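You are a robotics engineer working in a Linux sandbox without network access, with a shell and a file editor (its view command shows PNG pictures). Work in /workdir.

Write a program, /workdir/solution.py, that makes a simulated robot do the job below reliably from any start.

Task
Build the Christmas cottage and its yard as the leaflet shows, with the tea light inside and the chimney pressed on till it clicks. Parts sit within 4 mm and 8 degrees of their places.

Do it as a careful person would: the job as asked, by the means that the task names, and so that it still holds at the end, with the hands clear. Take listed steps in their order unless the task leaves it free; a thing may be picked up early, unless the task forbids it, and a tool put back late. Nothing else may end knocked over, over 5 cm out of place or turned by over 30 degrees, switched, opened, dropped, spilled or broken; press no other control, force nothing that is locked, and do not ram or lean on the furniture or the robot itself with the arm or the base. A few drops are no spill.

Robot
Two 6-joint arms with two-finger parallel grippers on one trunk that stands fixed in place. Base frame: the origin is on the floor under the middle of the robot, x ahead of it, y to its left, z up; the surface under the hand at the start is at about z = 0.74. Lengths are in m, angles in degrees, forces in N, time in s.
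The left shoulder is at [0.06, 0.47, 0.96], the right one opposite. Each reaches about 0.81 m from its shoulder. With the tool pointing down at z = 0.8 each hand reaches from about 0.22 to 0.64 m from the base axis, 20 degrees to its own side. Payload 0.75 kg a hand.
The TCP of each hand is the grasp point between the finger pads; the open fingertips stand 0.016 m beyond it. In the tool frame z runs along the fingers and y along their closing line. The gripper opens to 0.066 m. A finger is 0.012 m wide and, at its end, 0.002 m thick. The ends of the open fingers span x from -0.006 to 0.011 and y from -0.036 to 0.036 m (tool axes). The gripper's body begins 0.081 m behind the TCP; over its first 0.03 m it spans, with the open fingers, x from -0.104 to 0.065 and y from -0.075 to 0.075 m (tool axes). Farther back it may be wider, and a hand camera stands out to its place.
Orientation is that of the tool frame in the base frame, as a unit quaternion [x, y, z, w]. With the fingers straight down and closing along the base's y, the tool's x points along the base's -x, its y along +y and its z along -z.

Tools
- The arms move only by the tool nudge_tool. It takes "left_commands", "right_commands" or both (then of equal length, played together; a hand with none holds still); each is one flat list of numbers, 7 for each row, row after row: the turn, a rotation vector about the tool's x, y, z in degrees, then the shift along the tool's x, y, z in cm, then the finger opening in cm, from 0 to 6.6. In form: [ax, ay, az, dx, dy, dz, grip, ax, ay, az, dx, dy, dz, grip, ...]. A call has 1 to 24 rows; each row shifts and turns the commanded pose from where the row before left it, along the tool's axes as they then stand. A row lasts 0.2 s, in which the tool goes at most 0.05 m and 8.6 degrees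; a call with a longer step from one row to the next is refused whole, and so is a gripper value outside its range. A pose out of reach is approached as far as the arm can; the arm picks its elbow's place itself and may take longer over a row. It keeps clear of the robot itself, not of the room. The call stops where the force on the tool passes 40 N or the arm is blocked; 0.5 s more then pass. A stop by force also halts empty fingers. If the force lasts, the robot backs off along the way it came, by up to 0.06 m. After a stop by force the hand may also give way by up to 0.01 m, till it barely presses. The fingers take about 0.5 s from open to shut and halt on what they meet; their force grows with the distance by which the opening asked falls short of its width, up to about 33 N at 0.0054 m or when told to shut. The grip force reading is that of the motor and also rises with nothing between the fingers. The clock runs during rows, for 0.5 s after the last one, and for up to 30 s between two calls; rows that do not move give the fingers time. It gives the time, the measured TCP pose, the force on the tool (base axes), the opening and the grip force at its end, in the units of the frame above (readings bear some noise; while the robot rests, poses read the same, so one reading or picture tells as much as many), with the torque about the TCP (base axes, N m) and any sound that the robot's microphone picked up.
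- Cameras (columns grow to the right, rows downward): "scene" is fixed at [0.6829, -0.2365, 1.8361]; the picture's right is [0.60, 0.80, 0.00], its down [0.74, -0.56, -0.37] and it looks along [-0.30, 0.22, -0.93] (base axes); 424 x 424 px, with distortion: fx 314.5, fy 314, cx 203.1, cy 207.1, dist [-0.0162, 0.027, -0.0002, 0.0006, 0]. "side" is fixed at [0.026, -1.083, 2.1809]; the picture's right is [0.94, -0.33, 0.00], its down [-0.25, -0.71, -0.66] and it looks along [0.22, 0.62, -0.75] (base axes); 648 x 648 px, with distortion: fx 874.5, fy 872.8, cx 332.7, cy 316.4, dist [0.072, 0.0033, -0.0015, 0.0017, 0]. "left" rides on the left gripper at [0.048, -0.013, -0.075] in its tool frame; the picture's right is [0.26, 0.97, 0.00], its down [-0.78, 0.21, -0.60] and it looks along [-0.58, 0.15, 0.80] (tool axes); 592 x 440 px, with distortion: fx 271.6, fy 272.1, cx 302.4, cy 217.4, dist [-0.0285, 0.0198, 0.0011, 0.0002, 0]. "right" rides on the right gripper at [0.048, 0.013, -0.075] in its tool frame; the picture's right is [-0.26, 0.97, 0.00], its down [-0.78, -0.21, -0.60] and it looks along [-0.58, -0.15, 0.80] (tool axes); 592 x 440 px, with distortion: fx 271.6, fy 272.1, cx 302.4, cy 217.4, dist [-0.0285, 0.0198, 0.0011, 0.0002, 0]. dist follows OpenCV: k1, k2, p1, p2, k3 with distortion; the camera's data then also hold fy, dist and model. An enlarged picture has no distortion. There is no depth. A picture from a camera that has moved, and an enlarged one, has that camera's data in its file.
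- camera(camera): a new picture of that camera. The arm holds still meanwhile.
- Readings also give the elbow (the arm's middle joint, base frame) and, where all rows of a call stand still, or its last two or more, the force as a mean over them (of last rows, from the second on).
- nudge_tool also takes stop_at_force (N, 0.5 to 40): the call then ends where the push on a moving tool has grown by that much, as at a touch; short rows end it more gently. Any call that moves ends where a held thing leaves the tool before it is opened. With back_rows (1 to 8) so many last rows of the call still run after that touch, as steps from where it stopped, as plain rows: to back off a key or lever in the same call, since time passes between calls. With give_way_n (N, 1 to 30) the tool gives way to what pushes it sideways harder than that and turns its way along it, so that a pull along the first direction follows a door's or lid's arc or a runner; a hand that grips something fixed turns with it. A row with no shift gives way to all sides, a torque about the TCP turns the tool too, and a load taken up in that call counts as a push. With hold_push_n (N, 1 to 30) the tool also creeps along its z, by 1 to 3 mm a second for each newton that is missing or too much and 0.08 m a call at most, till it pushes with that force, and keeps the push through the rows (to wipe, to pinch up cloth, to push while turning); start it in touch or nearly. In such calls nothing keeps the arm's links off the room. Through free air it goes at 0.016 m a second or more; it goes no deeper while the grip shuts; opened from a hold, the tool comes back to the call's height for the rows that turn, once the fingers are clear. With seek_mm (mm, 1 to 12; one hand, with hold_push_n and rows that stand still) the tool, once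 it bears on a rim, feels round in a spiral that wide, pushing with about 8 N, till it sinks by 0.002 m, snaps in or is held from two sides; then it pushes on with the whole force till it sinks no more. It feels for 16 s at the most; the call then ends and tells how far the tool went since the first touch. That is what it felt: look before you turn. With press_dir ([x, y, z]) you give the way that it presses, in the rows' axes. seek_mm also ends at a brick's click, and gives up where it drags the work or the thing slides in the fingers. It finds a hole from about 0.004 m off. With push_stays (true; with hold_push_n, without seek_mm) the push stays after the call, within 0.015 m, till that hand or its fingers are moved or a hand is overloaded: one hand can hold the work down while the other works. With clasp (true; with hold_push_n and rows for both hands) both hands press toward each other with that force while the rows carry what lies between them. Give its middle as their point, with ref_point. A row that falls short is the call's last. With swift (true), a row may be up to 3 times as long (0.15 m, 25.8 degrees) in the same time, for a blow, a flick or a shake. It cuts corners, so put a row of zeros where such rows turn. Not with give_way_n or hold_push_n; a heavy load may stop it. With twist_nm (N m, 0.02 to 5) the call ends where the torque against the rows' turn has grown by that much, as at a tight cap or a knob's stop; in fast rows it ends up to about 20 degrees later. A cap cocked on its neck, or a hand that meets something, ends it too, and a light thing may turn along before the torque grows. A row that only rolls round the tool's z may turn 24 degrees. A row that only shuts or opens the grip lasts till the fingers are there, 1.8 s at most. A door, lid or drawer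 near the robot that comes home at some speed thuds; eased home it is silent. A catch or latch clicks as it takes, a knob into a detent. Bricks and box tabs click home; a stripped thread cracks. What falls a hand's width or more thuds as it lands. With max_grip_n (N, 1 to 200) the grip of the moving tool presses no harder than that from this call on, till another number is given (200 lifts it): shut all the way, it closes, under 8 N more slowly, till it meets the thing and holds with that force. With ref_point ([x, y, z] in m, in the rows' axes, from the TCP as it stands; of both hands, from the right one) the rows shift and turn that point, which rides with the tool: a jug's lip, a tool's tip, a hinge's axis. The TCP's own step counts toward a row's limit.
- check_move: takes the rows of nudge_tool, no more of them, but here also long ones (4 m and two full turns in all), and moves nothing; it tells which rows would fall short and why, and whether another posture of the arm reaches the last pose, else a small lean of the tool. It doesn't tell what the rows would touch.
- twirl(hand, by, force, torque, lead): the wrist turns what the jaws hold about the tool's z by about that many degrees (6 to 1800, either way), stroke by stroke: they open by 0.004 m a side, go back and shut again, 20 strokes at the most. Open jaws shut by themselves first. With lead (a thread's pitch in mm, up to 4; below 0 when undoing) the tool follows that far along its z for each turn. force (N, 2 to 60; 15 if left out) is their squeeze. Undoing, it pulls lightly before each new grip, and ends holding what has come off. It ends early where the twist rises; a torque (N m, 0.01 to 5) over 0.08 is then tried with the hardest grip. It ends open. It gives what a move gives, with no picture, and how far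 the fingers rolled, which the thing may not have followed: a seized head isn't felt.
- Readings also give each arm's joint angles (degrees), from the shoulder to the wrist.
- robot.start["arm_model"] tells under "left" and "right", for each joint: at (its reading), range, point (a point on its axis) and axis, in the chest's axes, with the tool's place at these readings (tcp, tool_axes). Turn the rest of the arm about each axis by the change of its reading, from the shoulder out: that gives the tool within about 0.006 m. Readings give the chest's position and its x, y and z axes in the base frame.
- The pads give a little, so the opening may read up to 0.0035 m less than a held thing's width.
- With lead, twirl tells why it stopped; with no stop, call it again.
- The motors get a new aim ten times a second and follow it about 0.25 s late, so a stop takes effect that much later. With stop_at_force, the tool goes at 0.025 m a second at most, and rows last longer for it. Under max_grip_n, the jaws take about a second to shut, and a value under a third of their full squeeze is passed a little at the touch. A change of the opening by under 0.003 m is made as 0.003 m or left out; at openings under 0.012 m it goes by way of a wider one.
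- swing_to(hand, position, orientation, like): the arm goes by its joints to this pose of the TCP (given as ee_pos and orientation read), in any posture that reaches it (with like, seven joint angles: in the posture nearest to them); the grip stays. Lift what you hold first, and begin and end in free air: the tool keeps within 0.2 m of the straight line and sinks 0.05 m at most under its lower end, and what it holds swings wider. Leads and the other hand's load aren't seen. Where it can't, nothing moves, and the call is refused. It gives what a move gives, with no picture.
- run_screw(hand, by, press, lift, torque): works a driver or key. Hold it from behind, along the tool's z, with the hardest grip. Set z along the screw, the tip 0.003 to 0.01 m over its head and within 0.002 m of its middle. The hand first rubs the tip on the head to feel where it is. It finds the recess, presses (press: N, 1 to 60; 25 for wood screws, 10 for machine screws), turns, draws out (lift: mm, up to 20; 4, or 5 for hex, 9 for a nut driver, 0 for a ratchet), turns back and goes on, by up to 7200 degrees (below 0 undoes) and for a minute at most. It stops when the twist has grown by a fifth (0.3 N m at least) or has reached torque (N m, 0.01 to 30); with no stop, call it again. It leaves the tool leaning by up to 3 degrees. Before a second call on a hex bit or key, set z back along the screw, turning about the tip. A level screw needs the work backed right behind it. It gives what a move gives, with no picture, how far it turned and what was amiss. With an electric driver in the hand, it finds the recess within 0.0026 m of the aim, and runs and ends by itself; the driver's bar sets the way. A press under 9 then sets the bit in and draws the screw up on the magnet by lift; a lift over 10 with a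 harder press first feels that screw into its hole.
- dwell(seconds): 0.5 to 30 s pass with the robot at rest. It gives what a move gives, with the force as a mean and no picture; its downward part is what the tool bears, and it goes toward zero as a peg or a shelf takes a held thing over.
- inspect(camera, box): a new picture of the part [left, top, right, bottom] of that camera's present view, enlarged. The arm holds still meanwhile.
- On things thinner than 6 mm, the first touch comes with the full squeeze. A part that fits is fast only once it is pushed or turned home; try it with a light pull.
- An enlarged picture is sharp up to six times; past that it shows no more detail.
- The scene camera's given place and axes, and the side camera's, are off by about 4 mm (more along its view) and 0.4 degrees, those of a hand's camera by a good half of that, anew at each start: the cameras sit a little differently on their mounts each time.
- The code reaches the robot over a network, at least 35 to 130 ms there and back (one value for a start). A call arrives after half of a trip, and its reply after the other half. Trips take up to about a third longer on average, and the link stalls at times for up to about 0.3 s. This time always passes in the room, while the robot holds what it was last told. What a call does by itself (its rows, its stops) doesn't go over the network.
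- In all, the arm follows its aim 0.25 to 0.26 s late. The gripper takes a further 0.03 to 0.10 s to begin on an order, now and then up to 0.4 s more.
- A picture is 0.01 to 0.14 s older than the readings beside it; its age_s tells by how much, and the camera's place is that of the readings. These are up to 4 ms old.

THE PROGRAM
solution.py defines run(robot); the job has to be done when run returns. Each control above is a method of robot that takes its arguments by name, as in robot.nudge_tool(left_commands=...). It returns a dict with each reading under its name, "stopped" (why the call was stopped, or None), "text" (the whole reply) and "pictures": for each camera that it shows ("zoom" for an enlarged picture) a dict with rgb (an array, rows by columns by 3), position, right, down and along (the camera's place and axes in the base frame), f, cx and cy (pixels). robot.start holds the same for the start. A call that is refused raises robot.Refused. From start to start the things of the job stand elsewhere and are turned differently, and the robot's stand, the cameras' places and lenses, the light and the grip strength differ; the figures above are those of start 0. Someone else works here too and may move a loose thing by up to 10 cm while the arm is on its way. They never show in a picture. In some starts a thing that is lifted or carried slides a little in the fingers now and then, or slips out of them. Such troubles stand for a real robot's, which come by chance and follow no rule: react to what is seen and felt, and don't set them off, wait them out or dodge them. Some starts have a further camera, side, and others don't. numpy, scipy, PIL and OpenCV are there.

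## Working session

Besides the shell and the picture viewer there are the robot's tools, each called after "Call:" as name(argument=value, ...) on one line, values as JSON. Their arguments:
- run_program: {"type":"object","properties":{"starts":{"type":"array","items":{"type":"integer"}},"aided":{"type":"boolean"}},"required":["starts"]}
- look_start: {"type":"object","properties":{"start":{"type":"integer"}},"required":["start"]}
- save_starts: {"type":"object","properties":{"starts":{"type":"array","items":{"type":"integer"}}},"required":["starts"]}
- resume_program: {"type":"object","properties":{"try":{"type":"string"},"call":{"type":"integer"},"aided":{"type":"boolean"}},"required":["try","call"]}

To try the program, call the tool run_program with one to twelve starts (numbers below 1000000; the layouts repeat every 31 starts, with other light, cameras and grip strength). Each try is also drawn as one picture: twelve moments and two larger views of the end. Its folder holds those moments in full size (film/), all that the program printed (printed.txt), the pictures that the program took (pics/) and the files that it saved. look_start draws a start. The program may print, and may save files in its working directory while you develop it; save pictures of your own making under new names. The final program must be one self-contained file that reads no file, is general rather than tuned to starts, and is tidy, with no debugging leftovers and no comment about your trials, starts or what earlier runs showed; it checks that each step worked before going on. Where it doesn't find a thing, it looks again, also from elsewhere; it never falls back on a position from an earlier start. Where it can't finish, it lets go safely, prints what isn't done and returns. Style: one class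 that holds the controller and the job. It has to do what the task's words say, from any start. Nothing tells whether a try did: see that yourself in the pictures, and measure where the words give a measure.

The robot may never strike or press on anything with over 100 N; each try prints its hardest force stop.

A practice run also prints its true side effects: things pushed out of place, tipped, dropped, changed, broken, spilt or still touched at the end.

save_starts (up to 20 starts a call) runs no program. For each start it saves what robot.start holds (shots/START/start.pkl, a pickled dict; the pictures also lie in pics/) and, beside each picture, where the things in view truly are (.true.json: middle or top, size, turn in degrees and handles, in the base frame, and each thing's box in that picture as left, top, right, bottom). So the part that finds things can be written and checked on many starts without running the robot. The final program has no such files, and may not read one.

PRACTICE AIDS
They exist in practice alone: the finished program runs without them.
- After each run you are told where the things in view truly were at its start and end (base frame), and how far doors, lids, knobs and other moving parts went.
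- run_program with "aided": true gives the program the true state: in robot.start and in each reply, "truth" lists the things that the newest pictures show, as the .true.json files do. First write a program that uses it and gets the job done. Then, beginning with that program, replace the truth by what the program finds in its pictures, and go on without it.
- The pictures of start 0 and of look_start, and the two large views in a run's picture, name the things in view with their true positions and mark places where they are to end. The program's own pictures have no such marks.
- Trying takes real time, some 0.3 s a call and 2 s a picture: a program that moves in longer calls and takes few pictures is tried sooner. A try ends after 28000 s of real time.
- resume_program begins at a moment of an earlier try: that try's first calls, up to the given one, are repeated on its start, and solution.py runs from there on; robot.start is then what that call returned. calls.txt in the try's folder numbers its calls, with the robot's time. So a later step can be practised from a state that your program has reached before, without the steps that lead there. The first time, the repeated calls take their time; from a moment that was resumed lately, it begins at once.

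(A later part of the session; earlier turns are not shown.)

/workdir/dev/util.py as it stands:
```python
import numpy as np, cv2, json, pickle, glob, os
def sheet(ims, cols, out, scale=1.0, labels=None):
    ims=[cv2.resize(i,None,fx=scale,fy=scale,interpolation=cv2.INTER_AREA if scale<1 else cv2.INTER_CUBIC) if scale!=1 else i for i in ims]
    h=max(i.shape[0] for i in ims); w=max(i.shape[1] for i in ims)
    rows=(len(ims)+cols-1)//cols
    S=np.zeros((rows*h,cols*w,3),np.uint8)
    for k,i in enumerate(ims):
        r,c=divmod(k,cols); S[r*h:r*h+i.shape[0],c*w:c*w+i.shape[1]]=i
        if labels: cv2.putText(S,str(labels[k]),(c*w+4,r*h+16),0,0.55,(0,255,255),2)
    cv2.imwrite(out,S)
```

View /workdir/v/a.png

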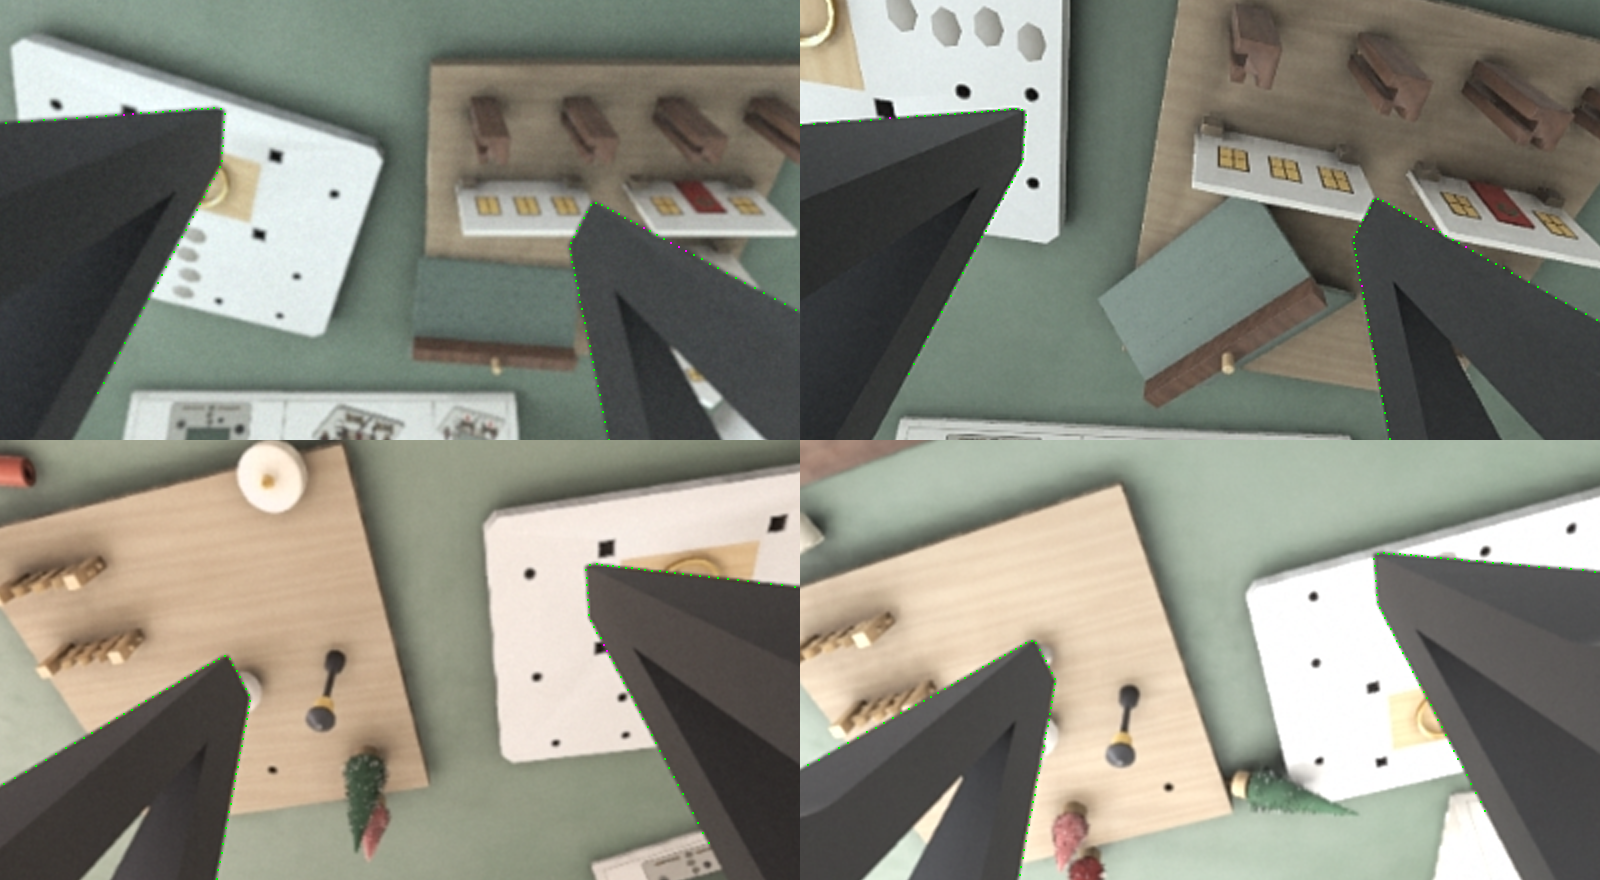

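```bash
cd /workdir && ls -la . src dev runs && wc -l src/*.py dev/*.py
```

```text
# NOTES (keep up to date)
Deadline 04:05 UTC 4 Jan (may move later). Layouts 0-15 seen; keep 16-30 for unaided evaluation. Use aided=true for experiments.
.:
total 44
drwxr-xr-x  9 agent agent 4096 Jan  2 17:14 .
drwxr-xr-x 22 root  root  4096 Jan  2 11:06 ..
drwxr-xr-x  2 agent agent 4096 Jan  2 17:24 dev
drwxr-xr-x  2 agent agent 4096 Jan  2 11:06 pics
drwxr-xr-x  8 agent agent 4096 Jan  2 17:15 runs
drwxr-xr-x 18 agent agent 4096 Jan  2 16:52 shots
-rw-r--r--  1 agent agent 3341 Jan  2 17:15 solution.py
drwxr-xr-x  2 agent agent 4096 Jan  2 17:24 src
drwxr-xr-x  3 agent agent 4096 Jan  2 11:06 start0
drwxr-xr-x  2 agent agent 4096 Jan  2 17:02 v

dev:
total 152
drwxr-xr-x 2 agent agent  4096 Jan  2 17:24 .
drwxr-xr-x 9 agent agent  4096 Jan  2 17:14 ..
-rw-r--r-- 1 agent agent   415 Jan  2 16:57 an1.py
-rw-r--r-- 1 agent agent   364 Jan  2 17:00 an2.py
-rw-r--r-- 1 agent agent 49371 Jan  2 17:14 cal0.pkl
-rw-r--r-- 1 agent agent  1582 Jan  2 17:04 cam.py
-rw-r--r-- 1 agent agent  1023 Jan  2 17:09 dv.py
-rw-r--r-- 1 agent agent  1447 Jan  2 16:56 exp1.py
-rw-r--r-- 1 agent agent   401 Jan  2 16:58 exp2.py
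-rw-r--r-- 1 agent agent  2244 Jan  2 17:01 exp3.py
-rw-r--r-- 1 agent agent  1943 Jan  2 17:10 exp4.py
-rw-r--r-- 1 agent agent   710 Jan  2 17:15 exp5.py
-rw-r--r-- 1 agent agent  2574 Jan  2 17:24 fitfinger.py
-rw-r--r-- 1 agent agent  2631 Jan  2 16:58 kin.py
-rw-r--r-- 1 agent agent   827 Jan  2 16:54 leaf.py
-rw-r--r-- 1 agent agent   742 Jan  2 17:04 m1.py
-rw-r--r-- 1 agent agent  1215 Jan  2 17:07 m2.py
-rw-r--r-- 1 agent agent   916 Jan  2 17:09 m3.py
-rw-r--r-- 1 agent agent  1639 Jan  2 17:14 m4.py
-rw-r--r-- 1 agent agent  1651 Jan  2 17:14 m5.py
-rw-r--r-- 1 agent agent  1072 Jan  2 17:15 m6.py
-rw-r--r-- 1 agent agent   577 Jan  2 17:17 m7.py
-rw-r--r-- 1 agent agent  1073 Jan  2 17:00 plot.py
-rw-r--r-- 1 agent agent  3804 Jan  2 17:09 s0.pkl
-rw-r--r-- 1 agent agent   756 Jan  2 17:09 scene0.py
-rw-r--r-- 1 agent agent   592 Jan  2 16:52 util.py

runs:
total 32
drwxr-xr-x 8 agent agent 4096 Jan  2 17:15 .
drwxr-xr-x 9 agent agent 4096 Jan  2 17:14 ..
drwxr-xr-x 4 agent agent 4096 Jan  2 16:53 002_start0
drwxr-xr-x 4 agent agent 4096 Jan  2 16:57 003_start0
drwxr-xr-x 4 agent agent 4096 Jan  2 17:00 004_start0
drwxr-xr-x 4 agent agent 4096 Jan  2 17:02 005_start0
drwxr-xr-x 4 agent agent 4096 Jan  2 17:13 006_start0
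drwxr-xr-x 4 agent agent 4096 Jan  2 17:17 007_start0

src:
total 32
drwxr-xr-x 2 agent agent  4096 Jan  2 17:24 .
drwxr-xr-x 9 agent agent  4096 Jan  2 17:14 ..
-rw-r--r-- 1 agent agent  3891 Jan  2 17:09 a_geom.py
-rw-r--r-- 1 agent agent  8018 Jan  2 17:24 b_shapes.py
-rw-r--r-- 1 agent agent 10624 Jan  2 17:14 c_vision.py
  125 src/a_geom.py
  134 src/b_shapes.py
  183 src/c_vision.py
   10 dev/an1.py
    6 dev/an2.py
   24 dev/cam.py
   18 dev/dv.py
   29 dev/exp1.py
    9 dev/exp2.py
   30 dev/exp3.py
   29 dev/exp4.py
   12 dev/exp5.py
   44 dev/fitfinger.py
   55 dev/kin.py
   17 dev/leaf.py
   17 dev/m1.py
   19 dev/m2.py
   16 dev/m3.py
   30 dev/m4.py
   25 dev/m5.py
   21 dev/m6.py
    9 dev/m7.py
   18 dev/plot.py
   11 dev/scene0.py
   10 dev/util.py
  901 total
```

```bash
cd /workdir && cat src/a_geom.py src/b_shapes.py
```

```text
"""Builds the Christmas cottage kit with two arms."""
from types import SimpleNamespace as Record

import cv2
import numpy as np
from scipy import ndimage
from scipy.spatial import ConvexHull
from scipy.spatial.transform import Rotation

MM = 0.001
DEG = np.pi / 180
X, Y, Z = np.eye(3)


# ---------------------------------------------------------------- poses

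def turn(vector):
    """The rotation matrix of a rotation vector."""
    return cv2.Rodrigues(np.asarray(vector, float))[0]


def turn_of(matrix):
    """The rotation vector of a rotation matrix."""
    return Rotation.from_matrix(matrix).as_rotvec()


def pose(rotation=None, position=(0, 0, 0)):
    result = np.eye(4)
    if rotation is not None:
        result[:3, :3] = rotation
    result[:3, 3] = position
    return result


def flat(x, y, z=0.0, yaw=0.0):
    """An upright pose, from millimetres and degrees."""
    return pose(turn(Z * yaw * DEG), np.array([x, y, z]) * MM)


def inverse(frame):
    return pose(frame[:3, :3].T, -frame[:3, :3].T @ frame[:3, 3])


def carry(frame, points):
    return np.asarray(points) @ frame[:3, :3].T + frame[:3, 3]


def shifted(frame, by):
    return pose(frame[:3, :3], frame[:3, 3] + by)


def twisted(frame, twist):
    """The frame shifted by twist[:3] and turned about its own origin by twist[3:]."""
    return pose(turn(twist[3:]) @ frame[:3, :3], frame[:3, 3] + twist[:3])


def twist_between(first, second):
    return np.r_[second[:3, 3] - first[:3, 3], turn_of(second[:3, :3] @ first[:3, :3].T)]


def norm(vector):
    return np.linalg.norm(vector, axis=-1)


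def unit(vector):
    return vector / (norm(vector)[..., None] + 1e-12)


def tip_over(first, second):
    """The shortest rotation that takes one direction into another."""
    axis = np.cross(first, second)
    return turn(unit(axis) * np.arctan2(norm(axis), first @ second))


def yaw_of(frame):
    return np.arctan2(frame[1, 0], frame[0, 0])


# ---------------------------------------------------------------- the arms' kinematics

SIDE = {"left": 1, "right": -1}
UPPER_ARM = np.array([0.05955, 0, 0.3])
FOREARM, HAND = 0.3, 0.1997
JOINT_LOW = np.array([-175, -104, 2, -175, -105, -175]) * DEG
JOINT_HIGH = np.array([175, 70, 178, 175, 126, 175]) * DEG
DOWN = np.diag([-1.0, 1.0, -1.0])


def shoulder(hand):
    return np.array([0.06, 0.47 * SIDE[hand], 0.96])


def chain(hand, joints):
    """The tool's pose, and each joint's point and axis."""
    upward = -SIDE[hand] * Z
    rotation, position, points, axes = np.eye(3), shoulder(hand), [], []
    for angle, axis, link in zip(joints, (upward, Y, Y, upward, Y, upward),
                                 (0 * Z, UPPER_ARM, FOREARM * Z, 0 * Z, 0 * Z, HAND * Z)):
        points.append(position)
        axes.append(rotation @ axis)
        rotation = rotation @ turn(axis * angle)
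        position = position + rotation @ link
    return pose(rotation, position), np.array(points), np.array(axes)


def tool_at(hand, joints):
    return chain(hand, joints)[0]


def joints_for(hand, tool):
    """The elbow-up joint angles for a tool pose, or None where it is too far."""
    sign, upper = -SIDE[hand], norm(UPPER_ARM)
    wrist = tool[:3, 3] - HAND * tool[:3, 2] - shoulder(hand)
    cosine = (wrist @ wrist - upper ** 2 - FOREARM ** 2) / (2 * upper * FOREARM)
    if abs(cosine) > 1:
        return None
    bend, crank = np.arccos(cosine), np.arctan2(UPPER_ARM[0], UPPER_ARM[2])
    waist = np.arctan2(wrist[1], wrist[0])
    lift = (np.arctan2(norm(wrist[:2]), wrist[2]) - crank
            - np.arctan2(FOREARM * np.sin(bend), upper + FOREARM * cosine))
    rest = (turn(Z * waist) @ turn(Y * (lift + bend + crank))).T @ tool[:3, :3]
    return np.array([sign * waist, lift, bend + crank, sign * np.arctan2(rest[1, 2], rest[0, 2]),
                     np.arccos(np.clip(rest[2, 2], -1, 1)), sign * np.arctan2(rest[2, 1], -rest[2, 0])])


# ---------------------------------------------------------------- shapes, in millimetres

COLOURS = {
    "hand": (50, 50, 52), "table": (105, 126, 108), "board": (166, 144, 112), "snow": (218, 218, 214),
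    "floor": (206, 176, 124), "stone": (170, 165, 155), "hole": (36, 32, 30), "brass": (190, 155, 75),
    "walnut": (104, 68, 54), "pane": (196, 160, 84), "door": (135, 42, 36), "slate": (88, 108, 100),
    "pine": (182, 150, 104), "wax": (216, 210, 194), "flame": (210, 165, 70), "brick": (160, 68, 54),
    "iron": (54, 54, 58), "tip": (50, 50, 52), "green": (70, 98, 76), "pink": (192, 124, 124), "red": (146, 58, 58),
}
MATERIAL = {name: index for index, name in enumerate(COLOURS)}
PALETTE = np.array(list(COLOURS.values()), float)


def solid(material, corners, traced=True):
    """A convex body: its bounding planes, and points along its edges if these are to be traced."""
    corners = np.asarray(corners, float) * MM
    hull = ConvexHull(corners)
    _, first, face = np.unique(np.round(hull.equations, 6) + 0.0, axis=0, return_index=True, return_inverse=True)
    planes, marks = hull.equations[first], []
    for index, triangle in enumerate(hull.simplices):
        for corner, other in enumerate(hull.neighbors[index]):
            if other > index and face[other] != face[index]:
                start, end = corners[np.delete(triangle, corner)]
                length = norm(end - start)
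                count = int(np.ceil(length / (1.5 * MM)))
                marks += [np.r_[start + (end - start) * (step + 0.5) / count, (end - start) / length,
                                planes[face[index], :3], planes[face[other], :3], length / count,
                                MATERIAL[material]] for step in range(count)]
    middle = (corners.min(0) + corners.max(0)) / 2
    return Record(material=MATERIAL[material], planes=planes, corners=corners[hull.vertices], middle=middle,
                  radius=norm(corners - middle).max(), marks=np.array(marks), traced=traced)


def box(material, xs, ys, zs, traced=True):
    return solid(material, [(x, y, z) for x in xs for y in ys for z in zs], traced)


def lathe(material, profile, x=0.0, y=0.0, sides=24):
    """A body of revolution, from (radius, height) pairs."""
    angles = (np.arange(sides) + 0.5) * 2 * np.pi / sides
    return solid(material, [(x + r * np.cos(a), y + r * np.sin(a), z) for r, z in profile for a in angles])


def ball(material, radius, height):
    return lathe(material, [(radius * np.cos(a), height + radius * np.sin(a)) for a in np.arange(-80, 81, 16) * DEG])


def peg(radius, x=0.0, material="pine"):
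    return lathe(material, [(radius - 1, -12), (radius, -11), (radius, 0)], x, sides=16)


def bore(radius, x, y, depth=-1.2):
    return lathe("hole", [(radius, depth - 0.1), (radius, depth)], x, y, sides=16)


def shape(*solids):
    marks = np.vstack([body.marks for body in solids if body.traced] or [np.zeros((0, 14))])
    return Record(solids=solids, points=marks[:, 0:3], along=marks[:, 3:6], faces=(marks[:, 6:9], marks[:, 9:12]),
                  length=marks[:, 12], material=marks[:, 13].astype(int),
                  lot=np.arange(len(marks)) * 0.6180339887 % 1,
                  middles=np.array([body.middle for body in solids]), radii=np.array([body.radius for body in solids]))


def pane(x, z, width, height):
    return box("pane", (x - width / 2, x + width / 2), (-2.2, 2.2), (z - height / 2, z + height / 2))


def tree(colour, radius, height):
    return shape(peg(3.5), lathe("pine", [(11, 0), (11, 14)]), lathe(colour, [(radius, 14), (1.5, height)]))


SOCKETS = [(-53, -2), (53, -2), (53, 72), (-53, 72)]
YARD_HOLES = {"green tree": (-103, 62), "pink tree": (-100, -20), "red tree": (103, 55),
              "snowman": (92, -35), "lamp": (-35, -48)}
BOARD_HOLES = {"green tree": (-90, 95), "pink tree": (-5, 95), "red tree": (80, 95),
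               "snowman": (-15, 5), "lamp": (-90, 0)}
OUTLINE = [(sx * x, sy * y) for x, y in ((130, 94), (122, 102)) for sx in (-1, 1) for sy in (-1, 1)]
STONE = [(10.3 * np.sin(a), -8 * np.cos(a)) for a in np.arange(7) * 2 * np.pi / 7]

FINGER = [(x, y, z) for xs, ys, z in (((-5, 8), (-1, 3.5), 17), ((-17, 22), (2, 22), -35), ((-26, 33), (3, 29), -58),
                                      ((-22, 28), (3, 29), -90)) for x in xs for y in ys]

SHAPES = {
    "finger": shape(solid("hand", FINGER, False)),
    "other finger": shape(solid("hand", np.array(FINGER) * [1, -1, 1], False)),
    "palm": shape(box("hand", (-35, 40), (-76, 76), (-140, -80), False), box("hand", (-106, -35), (-23, 23), (-130, -80), False),
                  box("hand", (-35, 35), (-35, 35), (-230, -140), False)),
    "table": shape(box("table", (-400, 400), (-700, 700), (-20, 0), False)),
    "base": shape(
        solid("snow", [(x, y, z) for x, y in OUTLINE for z in (-18, 0)]),
        box("floor", (-44, 44), (7, 63), (0, 0.1)),
        lathe("floor", [(23.5, 0), (23.5, 7)], 0, 35),
        *[solid("stone", [(x + u, y + v, z) for u, v in STONE for z in (0, 0.1)])
          for x, y in ((2, -20), (-2, -42), (2, -64), (-2, -86))],
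        *[box("hole", (x - 5.2, x + 5.2), (y - 5.2, y + 5.2), (0, 0.1)) for x, y in SOCKETS],
        *[bore(3.8, x, y, 0.1) for x, y in YARD_HOLES.values()],
        *[bore(3.4, x, -86, 0.1) for x in (-86, -30, 30, 86)]),
    "rack": shape(box("board", (-135, 135), (-140, 140), (-18, 0)),
                  *[box("hole", (x - 5.2, x + 5.2), (-115.2, -104.8), (0, 0.1)) for x in (-100, -34, 32, 98)]),
    "board": shape(box("board", (-135, 135), (-140, 140), (-18, 0)),
                   *[bore(3.8, x, y, 0.1) for x, y in BOARD_HOLES.values()],
                   *[bore(3.4, x, y, 0.1) for x in (47, 103) for y in (-50, -105)]),
    "post": shape(box("walnut", (-9, 9), (-9, 9), (0, 70)), box("walnut", (-4.9, 4.9), (-4.9, 4.9), (-15, 0))),
    "gable": shape(solid("snow", [(x, y, z) for x, z in ((-32, 0), (32, 0), (32, 80), (0, 108), (-32, 80))
                                  for y in (-2, 2)]), pane(0, 42, 18, 24), pane(0, 82, 12, 14)),
    "window wall": shape(box("snow", (-48, 48), (-2, 2), (0, 70)), *[pane(x, 40, 16, 22) for x in (-27, 0, 27)]),
    "door wall": shape(box("snow", (-48, 48), (-2, 2), (0, 70)), *[pane(x, 40, 16, 22) for x in (-27, 27)],
                       box("door", (-11, 11), (-3, 3), (2, 48))),
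    "roof": shape(*[solid("slate", [(x, s * y, z) for x in (-70, 70) for y, z in ((58.5, 0), (60.5, 2.3), (0, 50), (0, 47))])
                    for s in (-1, 1)],
                  box("walnut", (-70, 70), (-7, 7), (46, 60)), lathe("pine", [(3.5, 60), (3.5, 71), (2.5, 72)], sides=16)),
    "chimney": shape(lathe("brick", [(9, 0), (9, 28)]), lathe("snow", [(10.5, 28), (10.5, 33)])),
    "tea light": shape(lathe("wax", [(19, 0), (19, 18)]), lathe("flame", [(2, 18), (3.8, 24), (3, 30), (0.6, 36)], sides=12)),
    "green tree": tree("green", 21, 105), "red tree": tree("red", 19, 85), "pink tree": tree("pink", 17, 68),
    "snowman": shape(peg(3.5), ball("snow", 16, 15), ball("snow", 11.5, 38), lathe("iron", [(11, 47), (11, 49)]),
                     lathe("iron", [(7.5, 49), (7.5, 60)])),
    "lamp": shape(peg(3.5, material="iron"), lathe("iron", [(8, 0), (7, 12), (3, 16)]), lathe("iron", [(2.7, 16), (2.7, 62)], sides=12),
                  lathe("flame", [(5, 62), (7.5, 76)]), lathe("iron", [(9.5, 76), (9.5, 78), (1, 85)])),
    "fence": shape(*[box("pine", (x - 4.5, x + 4.5), (-4.5, 4.5), (0, 36)) for x in (-28, 28)],
                   *[box("pine", (x - 3.5, x + 3.5), (-3, 3), (2, 30)) for x in (-14, 0, 14)],
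                   *[box("pine", (-36, 36), (-1.5, 1.5), (z - 2, z + 2)) for z in (9, 22)],
                   peg(3, -28), peg(3, 28)),
}


def thing(kind, frame, name=None):
    return Record(kind=kind, name=name or kind, shape=SHAPES[kind], pose=frame)


def hand_things(tool, opening):
    return [thing("finger", tool @ pose(None, Y * opening / 2)),
            thing("other finger", tool @ pose(None, -Y * opening / 2)), thing("palm", tool)]
```

```bash
cd /workdir && cat src/c_vision.py dev/dv.py
```

```text
# ---------------------------------------------------------------- seeing

def view_of(picture):
    """A picture with its camera's data. The pose's axes are right, down and along."""
    left, _, right = np.linalg.svd(np.array([picture["right"], picture["down"], picture["along"]]).T)
    return Record(rgb=np.asarray(picture["rgb"], np.float32), pose=pose(left @ right, picture["position"]),
                  focal=np.array([picture["f"], picture.get("fy", picture["f"])]),
                  centre=np.array([picture["cx"], picture["cy"]]), dist=picture.get("dist"),
                  size=np.array(np.shape(picture["rgb"])[1::-1]))


def project(view, points):
    local = (points - view.pose[:3, 3]) @ view.pose[:3, :3]
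    plane = local[..., :2] / np.maximum(local[..., 2:], 1e-4)
    if view.dist is not None:
        k1, k2, p1, p2, k3 = view.dist
        x, y = plane[..., 0], plane[..., 1]
        r = np.minimum(x * x + y * y, 2.5)
        gain = 1 + r * (k1 + r * (k2 + r * k3))
        plane = np.stack([x * gain + 2 * p1 * x * y + p2 * (r + 2 * x * x),
                          y * gain + 2 * p2 * x * y + p1 * (r + 2 * y * y)], -1)
    return plane * view.focal + view.centre


def in_view(view, pixels, border=2):
    return np.all((pixels >= border) & (pixels <= view.size - 1 - border), -1)


def colours_at(image, pixels):
    """Interpolated colours at an array of pixels with at least two leading dimensions."""
    rows = np.ascontiguousarray(np.clip(pixels, -9, 9999).reshape(len(pixels), -1, 2), np.float32)
    return cv2.remap(image, rows, None, cv2.INTER_LINEAR,
                     borderMode=cv2.BORDER_REPLICATE).reshape(pixels.shape[:-1] + image.shape[2:])


def cast(things, eye, rays):
    """How far each ray goes, and the material that it meets (-1 for none)."""
    depth, material = np.full(len(rays), np.inf), np.full(len(rays), -1)
    for item in things:
        origin = carry(inverse(item.pose), eye)
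        local = rays @ item.pose[:3, :3]
        toward = item.shape.middles - origin
        near = (toward ** 2).sum(1) - (local @ toward.T) ** 2 < item.shape.radii ** 2
        for index in np.flatnonzero(near.any(0)):
            body, chosen = item.shape.solids[index], np.flatnonzero(near[:, index])
            slope = local[chosen] @ body.planes[:, :3].T
            reach = -(body.planes[:, :3] @ origin + body.planes[:, 3]) / np.where(np.abs(slope) < 1e-9, 1e-9, slope)
            enter = np.where(slope < 0, reach, -np.inf).max(1)
            leave = np.where(slope >= 0, reach, np.inf).min(1)
            hit = (enter < leave) & (enter > 0) & (enter < depth[chosen])
            depth[chosen[hit]], material[chosen[hit]] = enter[hit], body.material
    return depth, material


def outline(view, things, targets, spacing=4.0):
    """Points on the targets' visible edges, with the colours to be expected on their two sides."""
    eye, found = view.pose[:3, 3], []
    for index, item in enumerate(targets):
        model = item.shape
        sight = carry(inverse(item.pose), eye) - model.points
        front = [(face * sight).sum(1) > 0 for face in model.faces]
        seen = model.length * norm(np.cross(model.along, unit(sight))) * view.focal[0] / norm(sight)
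        keep = (front[0] != front[1]) & (model.lot * spacing < seen)
        found.append(np.c_[carry(item.pose, model.points[keep]), model.along[keep] @ item.pose[:3, :3].T,
                           model.material[keep], np.full(keep.sum(), index)])
    found = np.vstack(found)
    found = found[in_view(view, project(view, found[:, :3]), 4) & ((found[:, :3] - eye) @ view.pose[:3, 2] > 0.02)]
    points, own = found[:, :3], found[:, 6].astype(int)
    distance, rays = norm(points - eye), unit(points - eye)
    across = unit(np.cross(rays, found[:, 3:6]))
    step = 1.2 / view.focal[0] * across
    depth, material = cast(things, eye, unit(np.vstack([rays - step, rays + step, rays - 3 * step, rays + 3 * step, rays])))
    depth, material = depth.reshape(5, -1), material.reshape(5, -1)
    expected = PALETTE[material[:2]]
    contrast = np.log(expected[1] + 20) - np.log(expected[0] + 20)
    keep = ((material[:2] == own).any(0) & (material[:4] > 0).all(0) & (norm(contrast) > 0.12)
            & (depth[4] > distance - 1.5 * MM))
    points, across, distance = points[keep], across[keep], distance[keep]
    sunk = points - np.outer(own[keep] == MATERIAL["hole"], Z * 1.2 * MM)
    return Record(points=sunk, across=across, pixel=distance / view.focal[0], contrast=contrast[keep],
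                  step=(expected[1] - expected[0])[keep], owner=found[keep, 7].astype(int))


def find_edges(view, points, edges, reach):
    """For each edge point: how many pixels across it the picture's edge lies, and how sure that is."""
    pixels = project(view, points)
    stride = project(view, points + edges.across * edges.pixel[:, None]) - pixels
    sideways = stride[:, ::-1] * [1, -1]
    offsets = np.arange(-np.ceil(reach) - 4, np.ceil(reach) + 4.1, 0.5)
    grid = (pixels[:, None, None] + offsets[:, None, None] * stride[:, None, None]
            + np.array([-1.2, 0, 1.2])[:, None] * sideways[:, None, None])
    profile = colours_at(view.rgb, grid).mean(2)
    slope = 2 * ndimage.gaussian_filter1d(profile, 1.8, axis=1, order=1, mode="nearest")
    relative = slope / (ndimage.gaussian_filter1d(profile, 3, axis=1, mode="nearest") + 20)
    agreeing = (relative * unit(edges.contrast)[:, None]).sum(2)
    strength = (agreeing - 0.4 * np.sqrt(np.maximum((relative ** 2).sum(2) - agreeing ** 2, 0)))
    strength = np.clip(strength / (0.14 * norm(edges.contrast)[:, None]), 0, 1)
    rise = (slope * unit(edges.step)[:, None]).sum(2)
    peak = (rise >= np.roll(rise, 1, 1)) & (rise > np.roll(rise, -1, 1)) & (np.abs(offsets) <= reach)
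    share = np.clip(rise / np.maximum((rise * peak).max(1, keepdims=True), 1e-6), 0, 1)
    merit = peak * strength * np.sqrt(share) * np.exp(-(offsets / reach) ** 2)
    rows, best = np.arange(len(points)), np.clip(merit.argmax(1), 1, len(offsets) - 2)
    low, top, high = (rise[rows, best + shift] for shift in (-1, 0, 1))
    offset = offsets[best] + 0.25 * np.clip((high - low) / np.maximum(2 * top - low - high, 1e-6), -1, 1)
    return offset, strength[rows, best] ** 2 * (merit[rows, best] > 0.1) * in_view(view, pixels, 3)


def align(views, things, targets, anchor, prior, spread, reaches=(10, 6, 4, 3, 2.5)):
    """Moves the targets as one body till their edges lie on the pictures' edges.

    `anchor` is a frame that moves with them; it is expected at `prior`, with covariance `spread`.
    Gives the anchor's new pose, its covariance, and the share of each target's edges that were found.
    """
    placed = [item.pose for item in targets]
    current, stiffness, bias = anchor, np.linalg.inv(spread), 0.0
    information, found, seen = stiffness, np.zeros(len(targets)), np.zeros(len(targets))
    for reach in reaches:
        for item, frame in zip(targets, placed):
            item.pose = current @ inverse(anchor) @ frame
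        rows = []
        for view in views:
            edges = outline(view, things, targets)
            if len(edges.points):
                offset, sure = find_edges(view, edges.points, edges, reach)
                lever = np.cross(edges.points - current[:3, 3], edges.across)
                rows.append(np.c_[np.c_[edges.across, lever] / edges.pixel[:, None],
                                  np.sign(edges.step.sum(1)), offset, sure, edges.owner])
        if not rows:
            break
        rows = np.vstack(rows)
        slopes, offset, sure, owner = rows[:, :7], rows[:, 7], rows[:, 8], rows[:, 9].astype(int)
        pull, change = np.r_[stiffness @ twist_between(current, prior), 0], np.r_[np.zeros(6), bias]
        for width in np.geomspace(reach, max(reach / 4, 1.0), 5):
            weight = sure / (1 + ((offset - slopes @ change) / width) ** 2) ** 2 / (1.5 * width) ** 2
            system = slopes.T @ (slopes * weight[:, None]) + np.diag([0] * 6 + [1 / 0.3 ** 2])
            system[:6, :6] += stiffness
            change = np.linalg.solve(system, slopes.T @ (weight * offset) + pull)
        current, bias = twisted(current, change[:6]), change[6]
        information = system[:6, :6] - np.outer(system[:6, 6], system[6, :6]) / system[6, 6]
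        found = np.bincount(owner, np.sqrt(sure) * (np.abs(offset - slopes @ change) < 1.6), len(targets))
        seen = np.bincount(owner, minlength=len(targets))
    for item, frame in zip(targets, placed):
        item.pose = frame
    return Record(pose=current, spread=np.linalg.inv(information), found=found, seen=seen, bias=bias,
                  share=found.sum() / max(seen.sum(), 1))


def search(views, things, targets, anchor, twists, blur=2.5):
    """The pose of `anchor`, among those twists, at which the targets' edges agree best with the pictures."""
    turns = Rotation.from_rotvec(twists[:, 3:]).as_matrix()
    scores = np.zeros(len(twists))
    for view in views:
        edges = outline(view, things, targets)
        if not len(edges.points):
            continue
        image = np.log(cv2.GaussianBlur(view.rgb, (0, 0), blur * 0.7) + 20)
        chosen = slice(None, None, len(edges.points) // 250 + 1)
        stride = (blur * edges.across * edges.pixel[:, None])[chosen]
        sides = np.stack([edges.points[chosen] - stride, edges.points[chosen] + stride]) - anchor[:3, 3]
        contrast = edges.contrast[chosen]
        for start in range(0, len(twists), 500):
            batch = slice(start, start + 500)
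            pixels = project(view, sides @ turns[batch, None].transpose(0, 1, 3, 2)
                             + (anchor[:3, 3] + twists[batch, :3])[:, None, None])
            seen = np.diff(colours_at(image, pixels), axis=1)[:, 0]
            agreeing = (seen * unit(contrast)).sum(2)
            other = np.sqrt(np.maximum((seen ** 2).sum(2) - agreeing ** 2, 0))
            scores[batch] += chosen.step * np.clip((agreeing - 0.7 * other) / (0.6 * norm(contrast)), 0, 1).sum(1)
    return twisted(anchor, twists[scores.argmax()])


def lattice(*steps):
    """All sums of whole multiples of some twists, each given as (twist, greatest multiple)."""
    counts = np.meshgrid(*[np.arange(-count, count + 1) for _, count in steps])
    twists = sum(count.reshape(-1, 1) * np.asarray(twist) for count, (twist, _) in zip(counts, steps))
    return twists[np.argsort(norm(twists))]


def spread_of(shift, angle):
    """A covariance, from millimetres and degrees (each one number or one for each axis)."""
    return np.diag(np.r_[np.ones(3) * shift * MM, np.ones(3) * angle * DEG] ** 2)


import sys,glob,pickle,json,time; sys.path.insert(0,'/workdir/dev')
from util import sheet
for _f in sorted(glob.glob('/workdir/src/[a-x]_*.py')): exec(compile(open(_f).read(),_f,'exec'))
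np.set_printoptions(precision=2,suppress=True,linewidth=200)
def draw(view,things,targets=None,scale=1,edges=True,spacing=3):
    im=cv2.resize(np.clip(view.rgb[...,::-1],0,255).astype(np.uint8),None,fx=scale,fy=scale,interpolation=cv2.INTER_CUBIC)
    e=outline(view,things,targets or things,spacing)
    if not len(e.points): return im
    off,sure=find_edges(view,e.points,e,2.5)
    for p,o,s in zip(project(view,e.points),off,sure):
        c=(0,255,0) if s>0.2 and abs(o)<1.6 else (255,0,255)
        q=np.round((p+0.5)*scale-0.5).astype(int); im[max(q[1],0):q[1]+1+(scale>1),max(q[0],0):q[0]+1+(scale>1)]=c
    return im
def localise(views,things,spread,**k):
    a=align(views,things,things,views[0].pose,views[0].pose,spread,**k)
    new=views[0].pose@inverse(a.pose)@views[0].pose
    for v in views: v.pose=new
    return a
```

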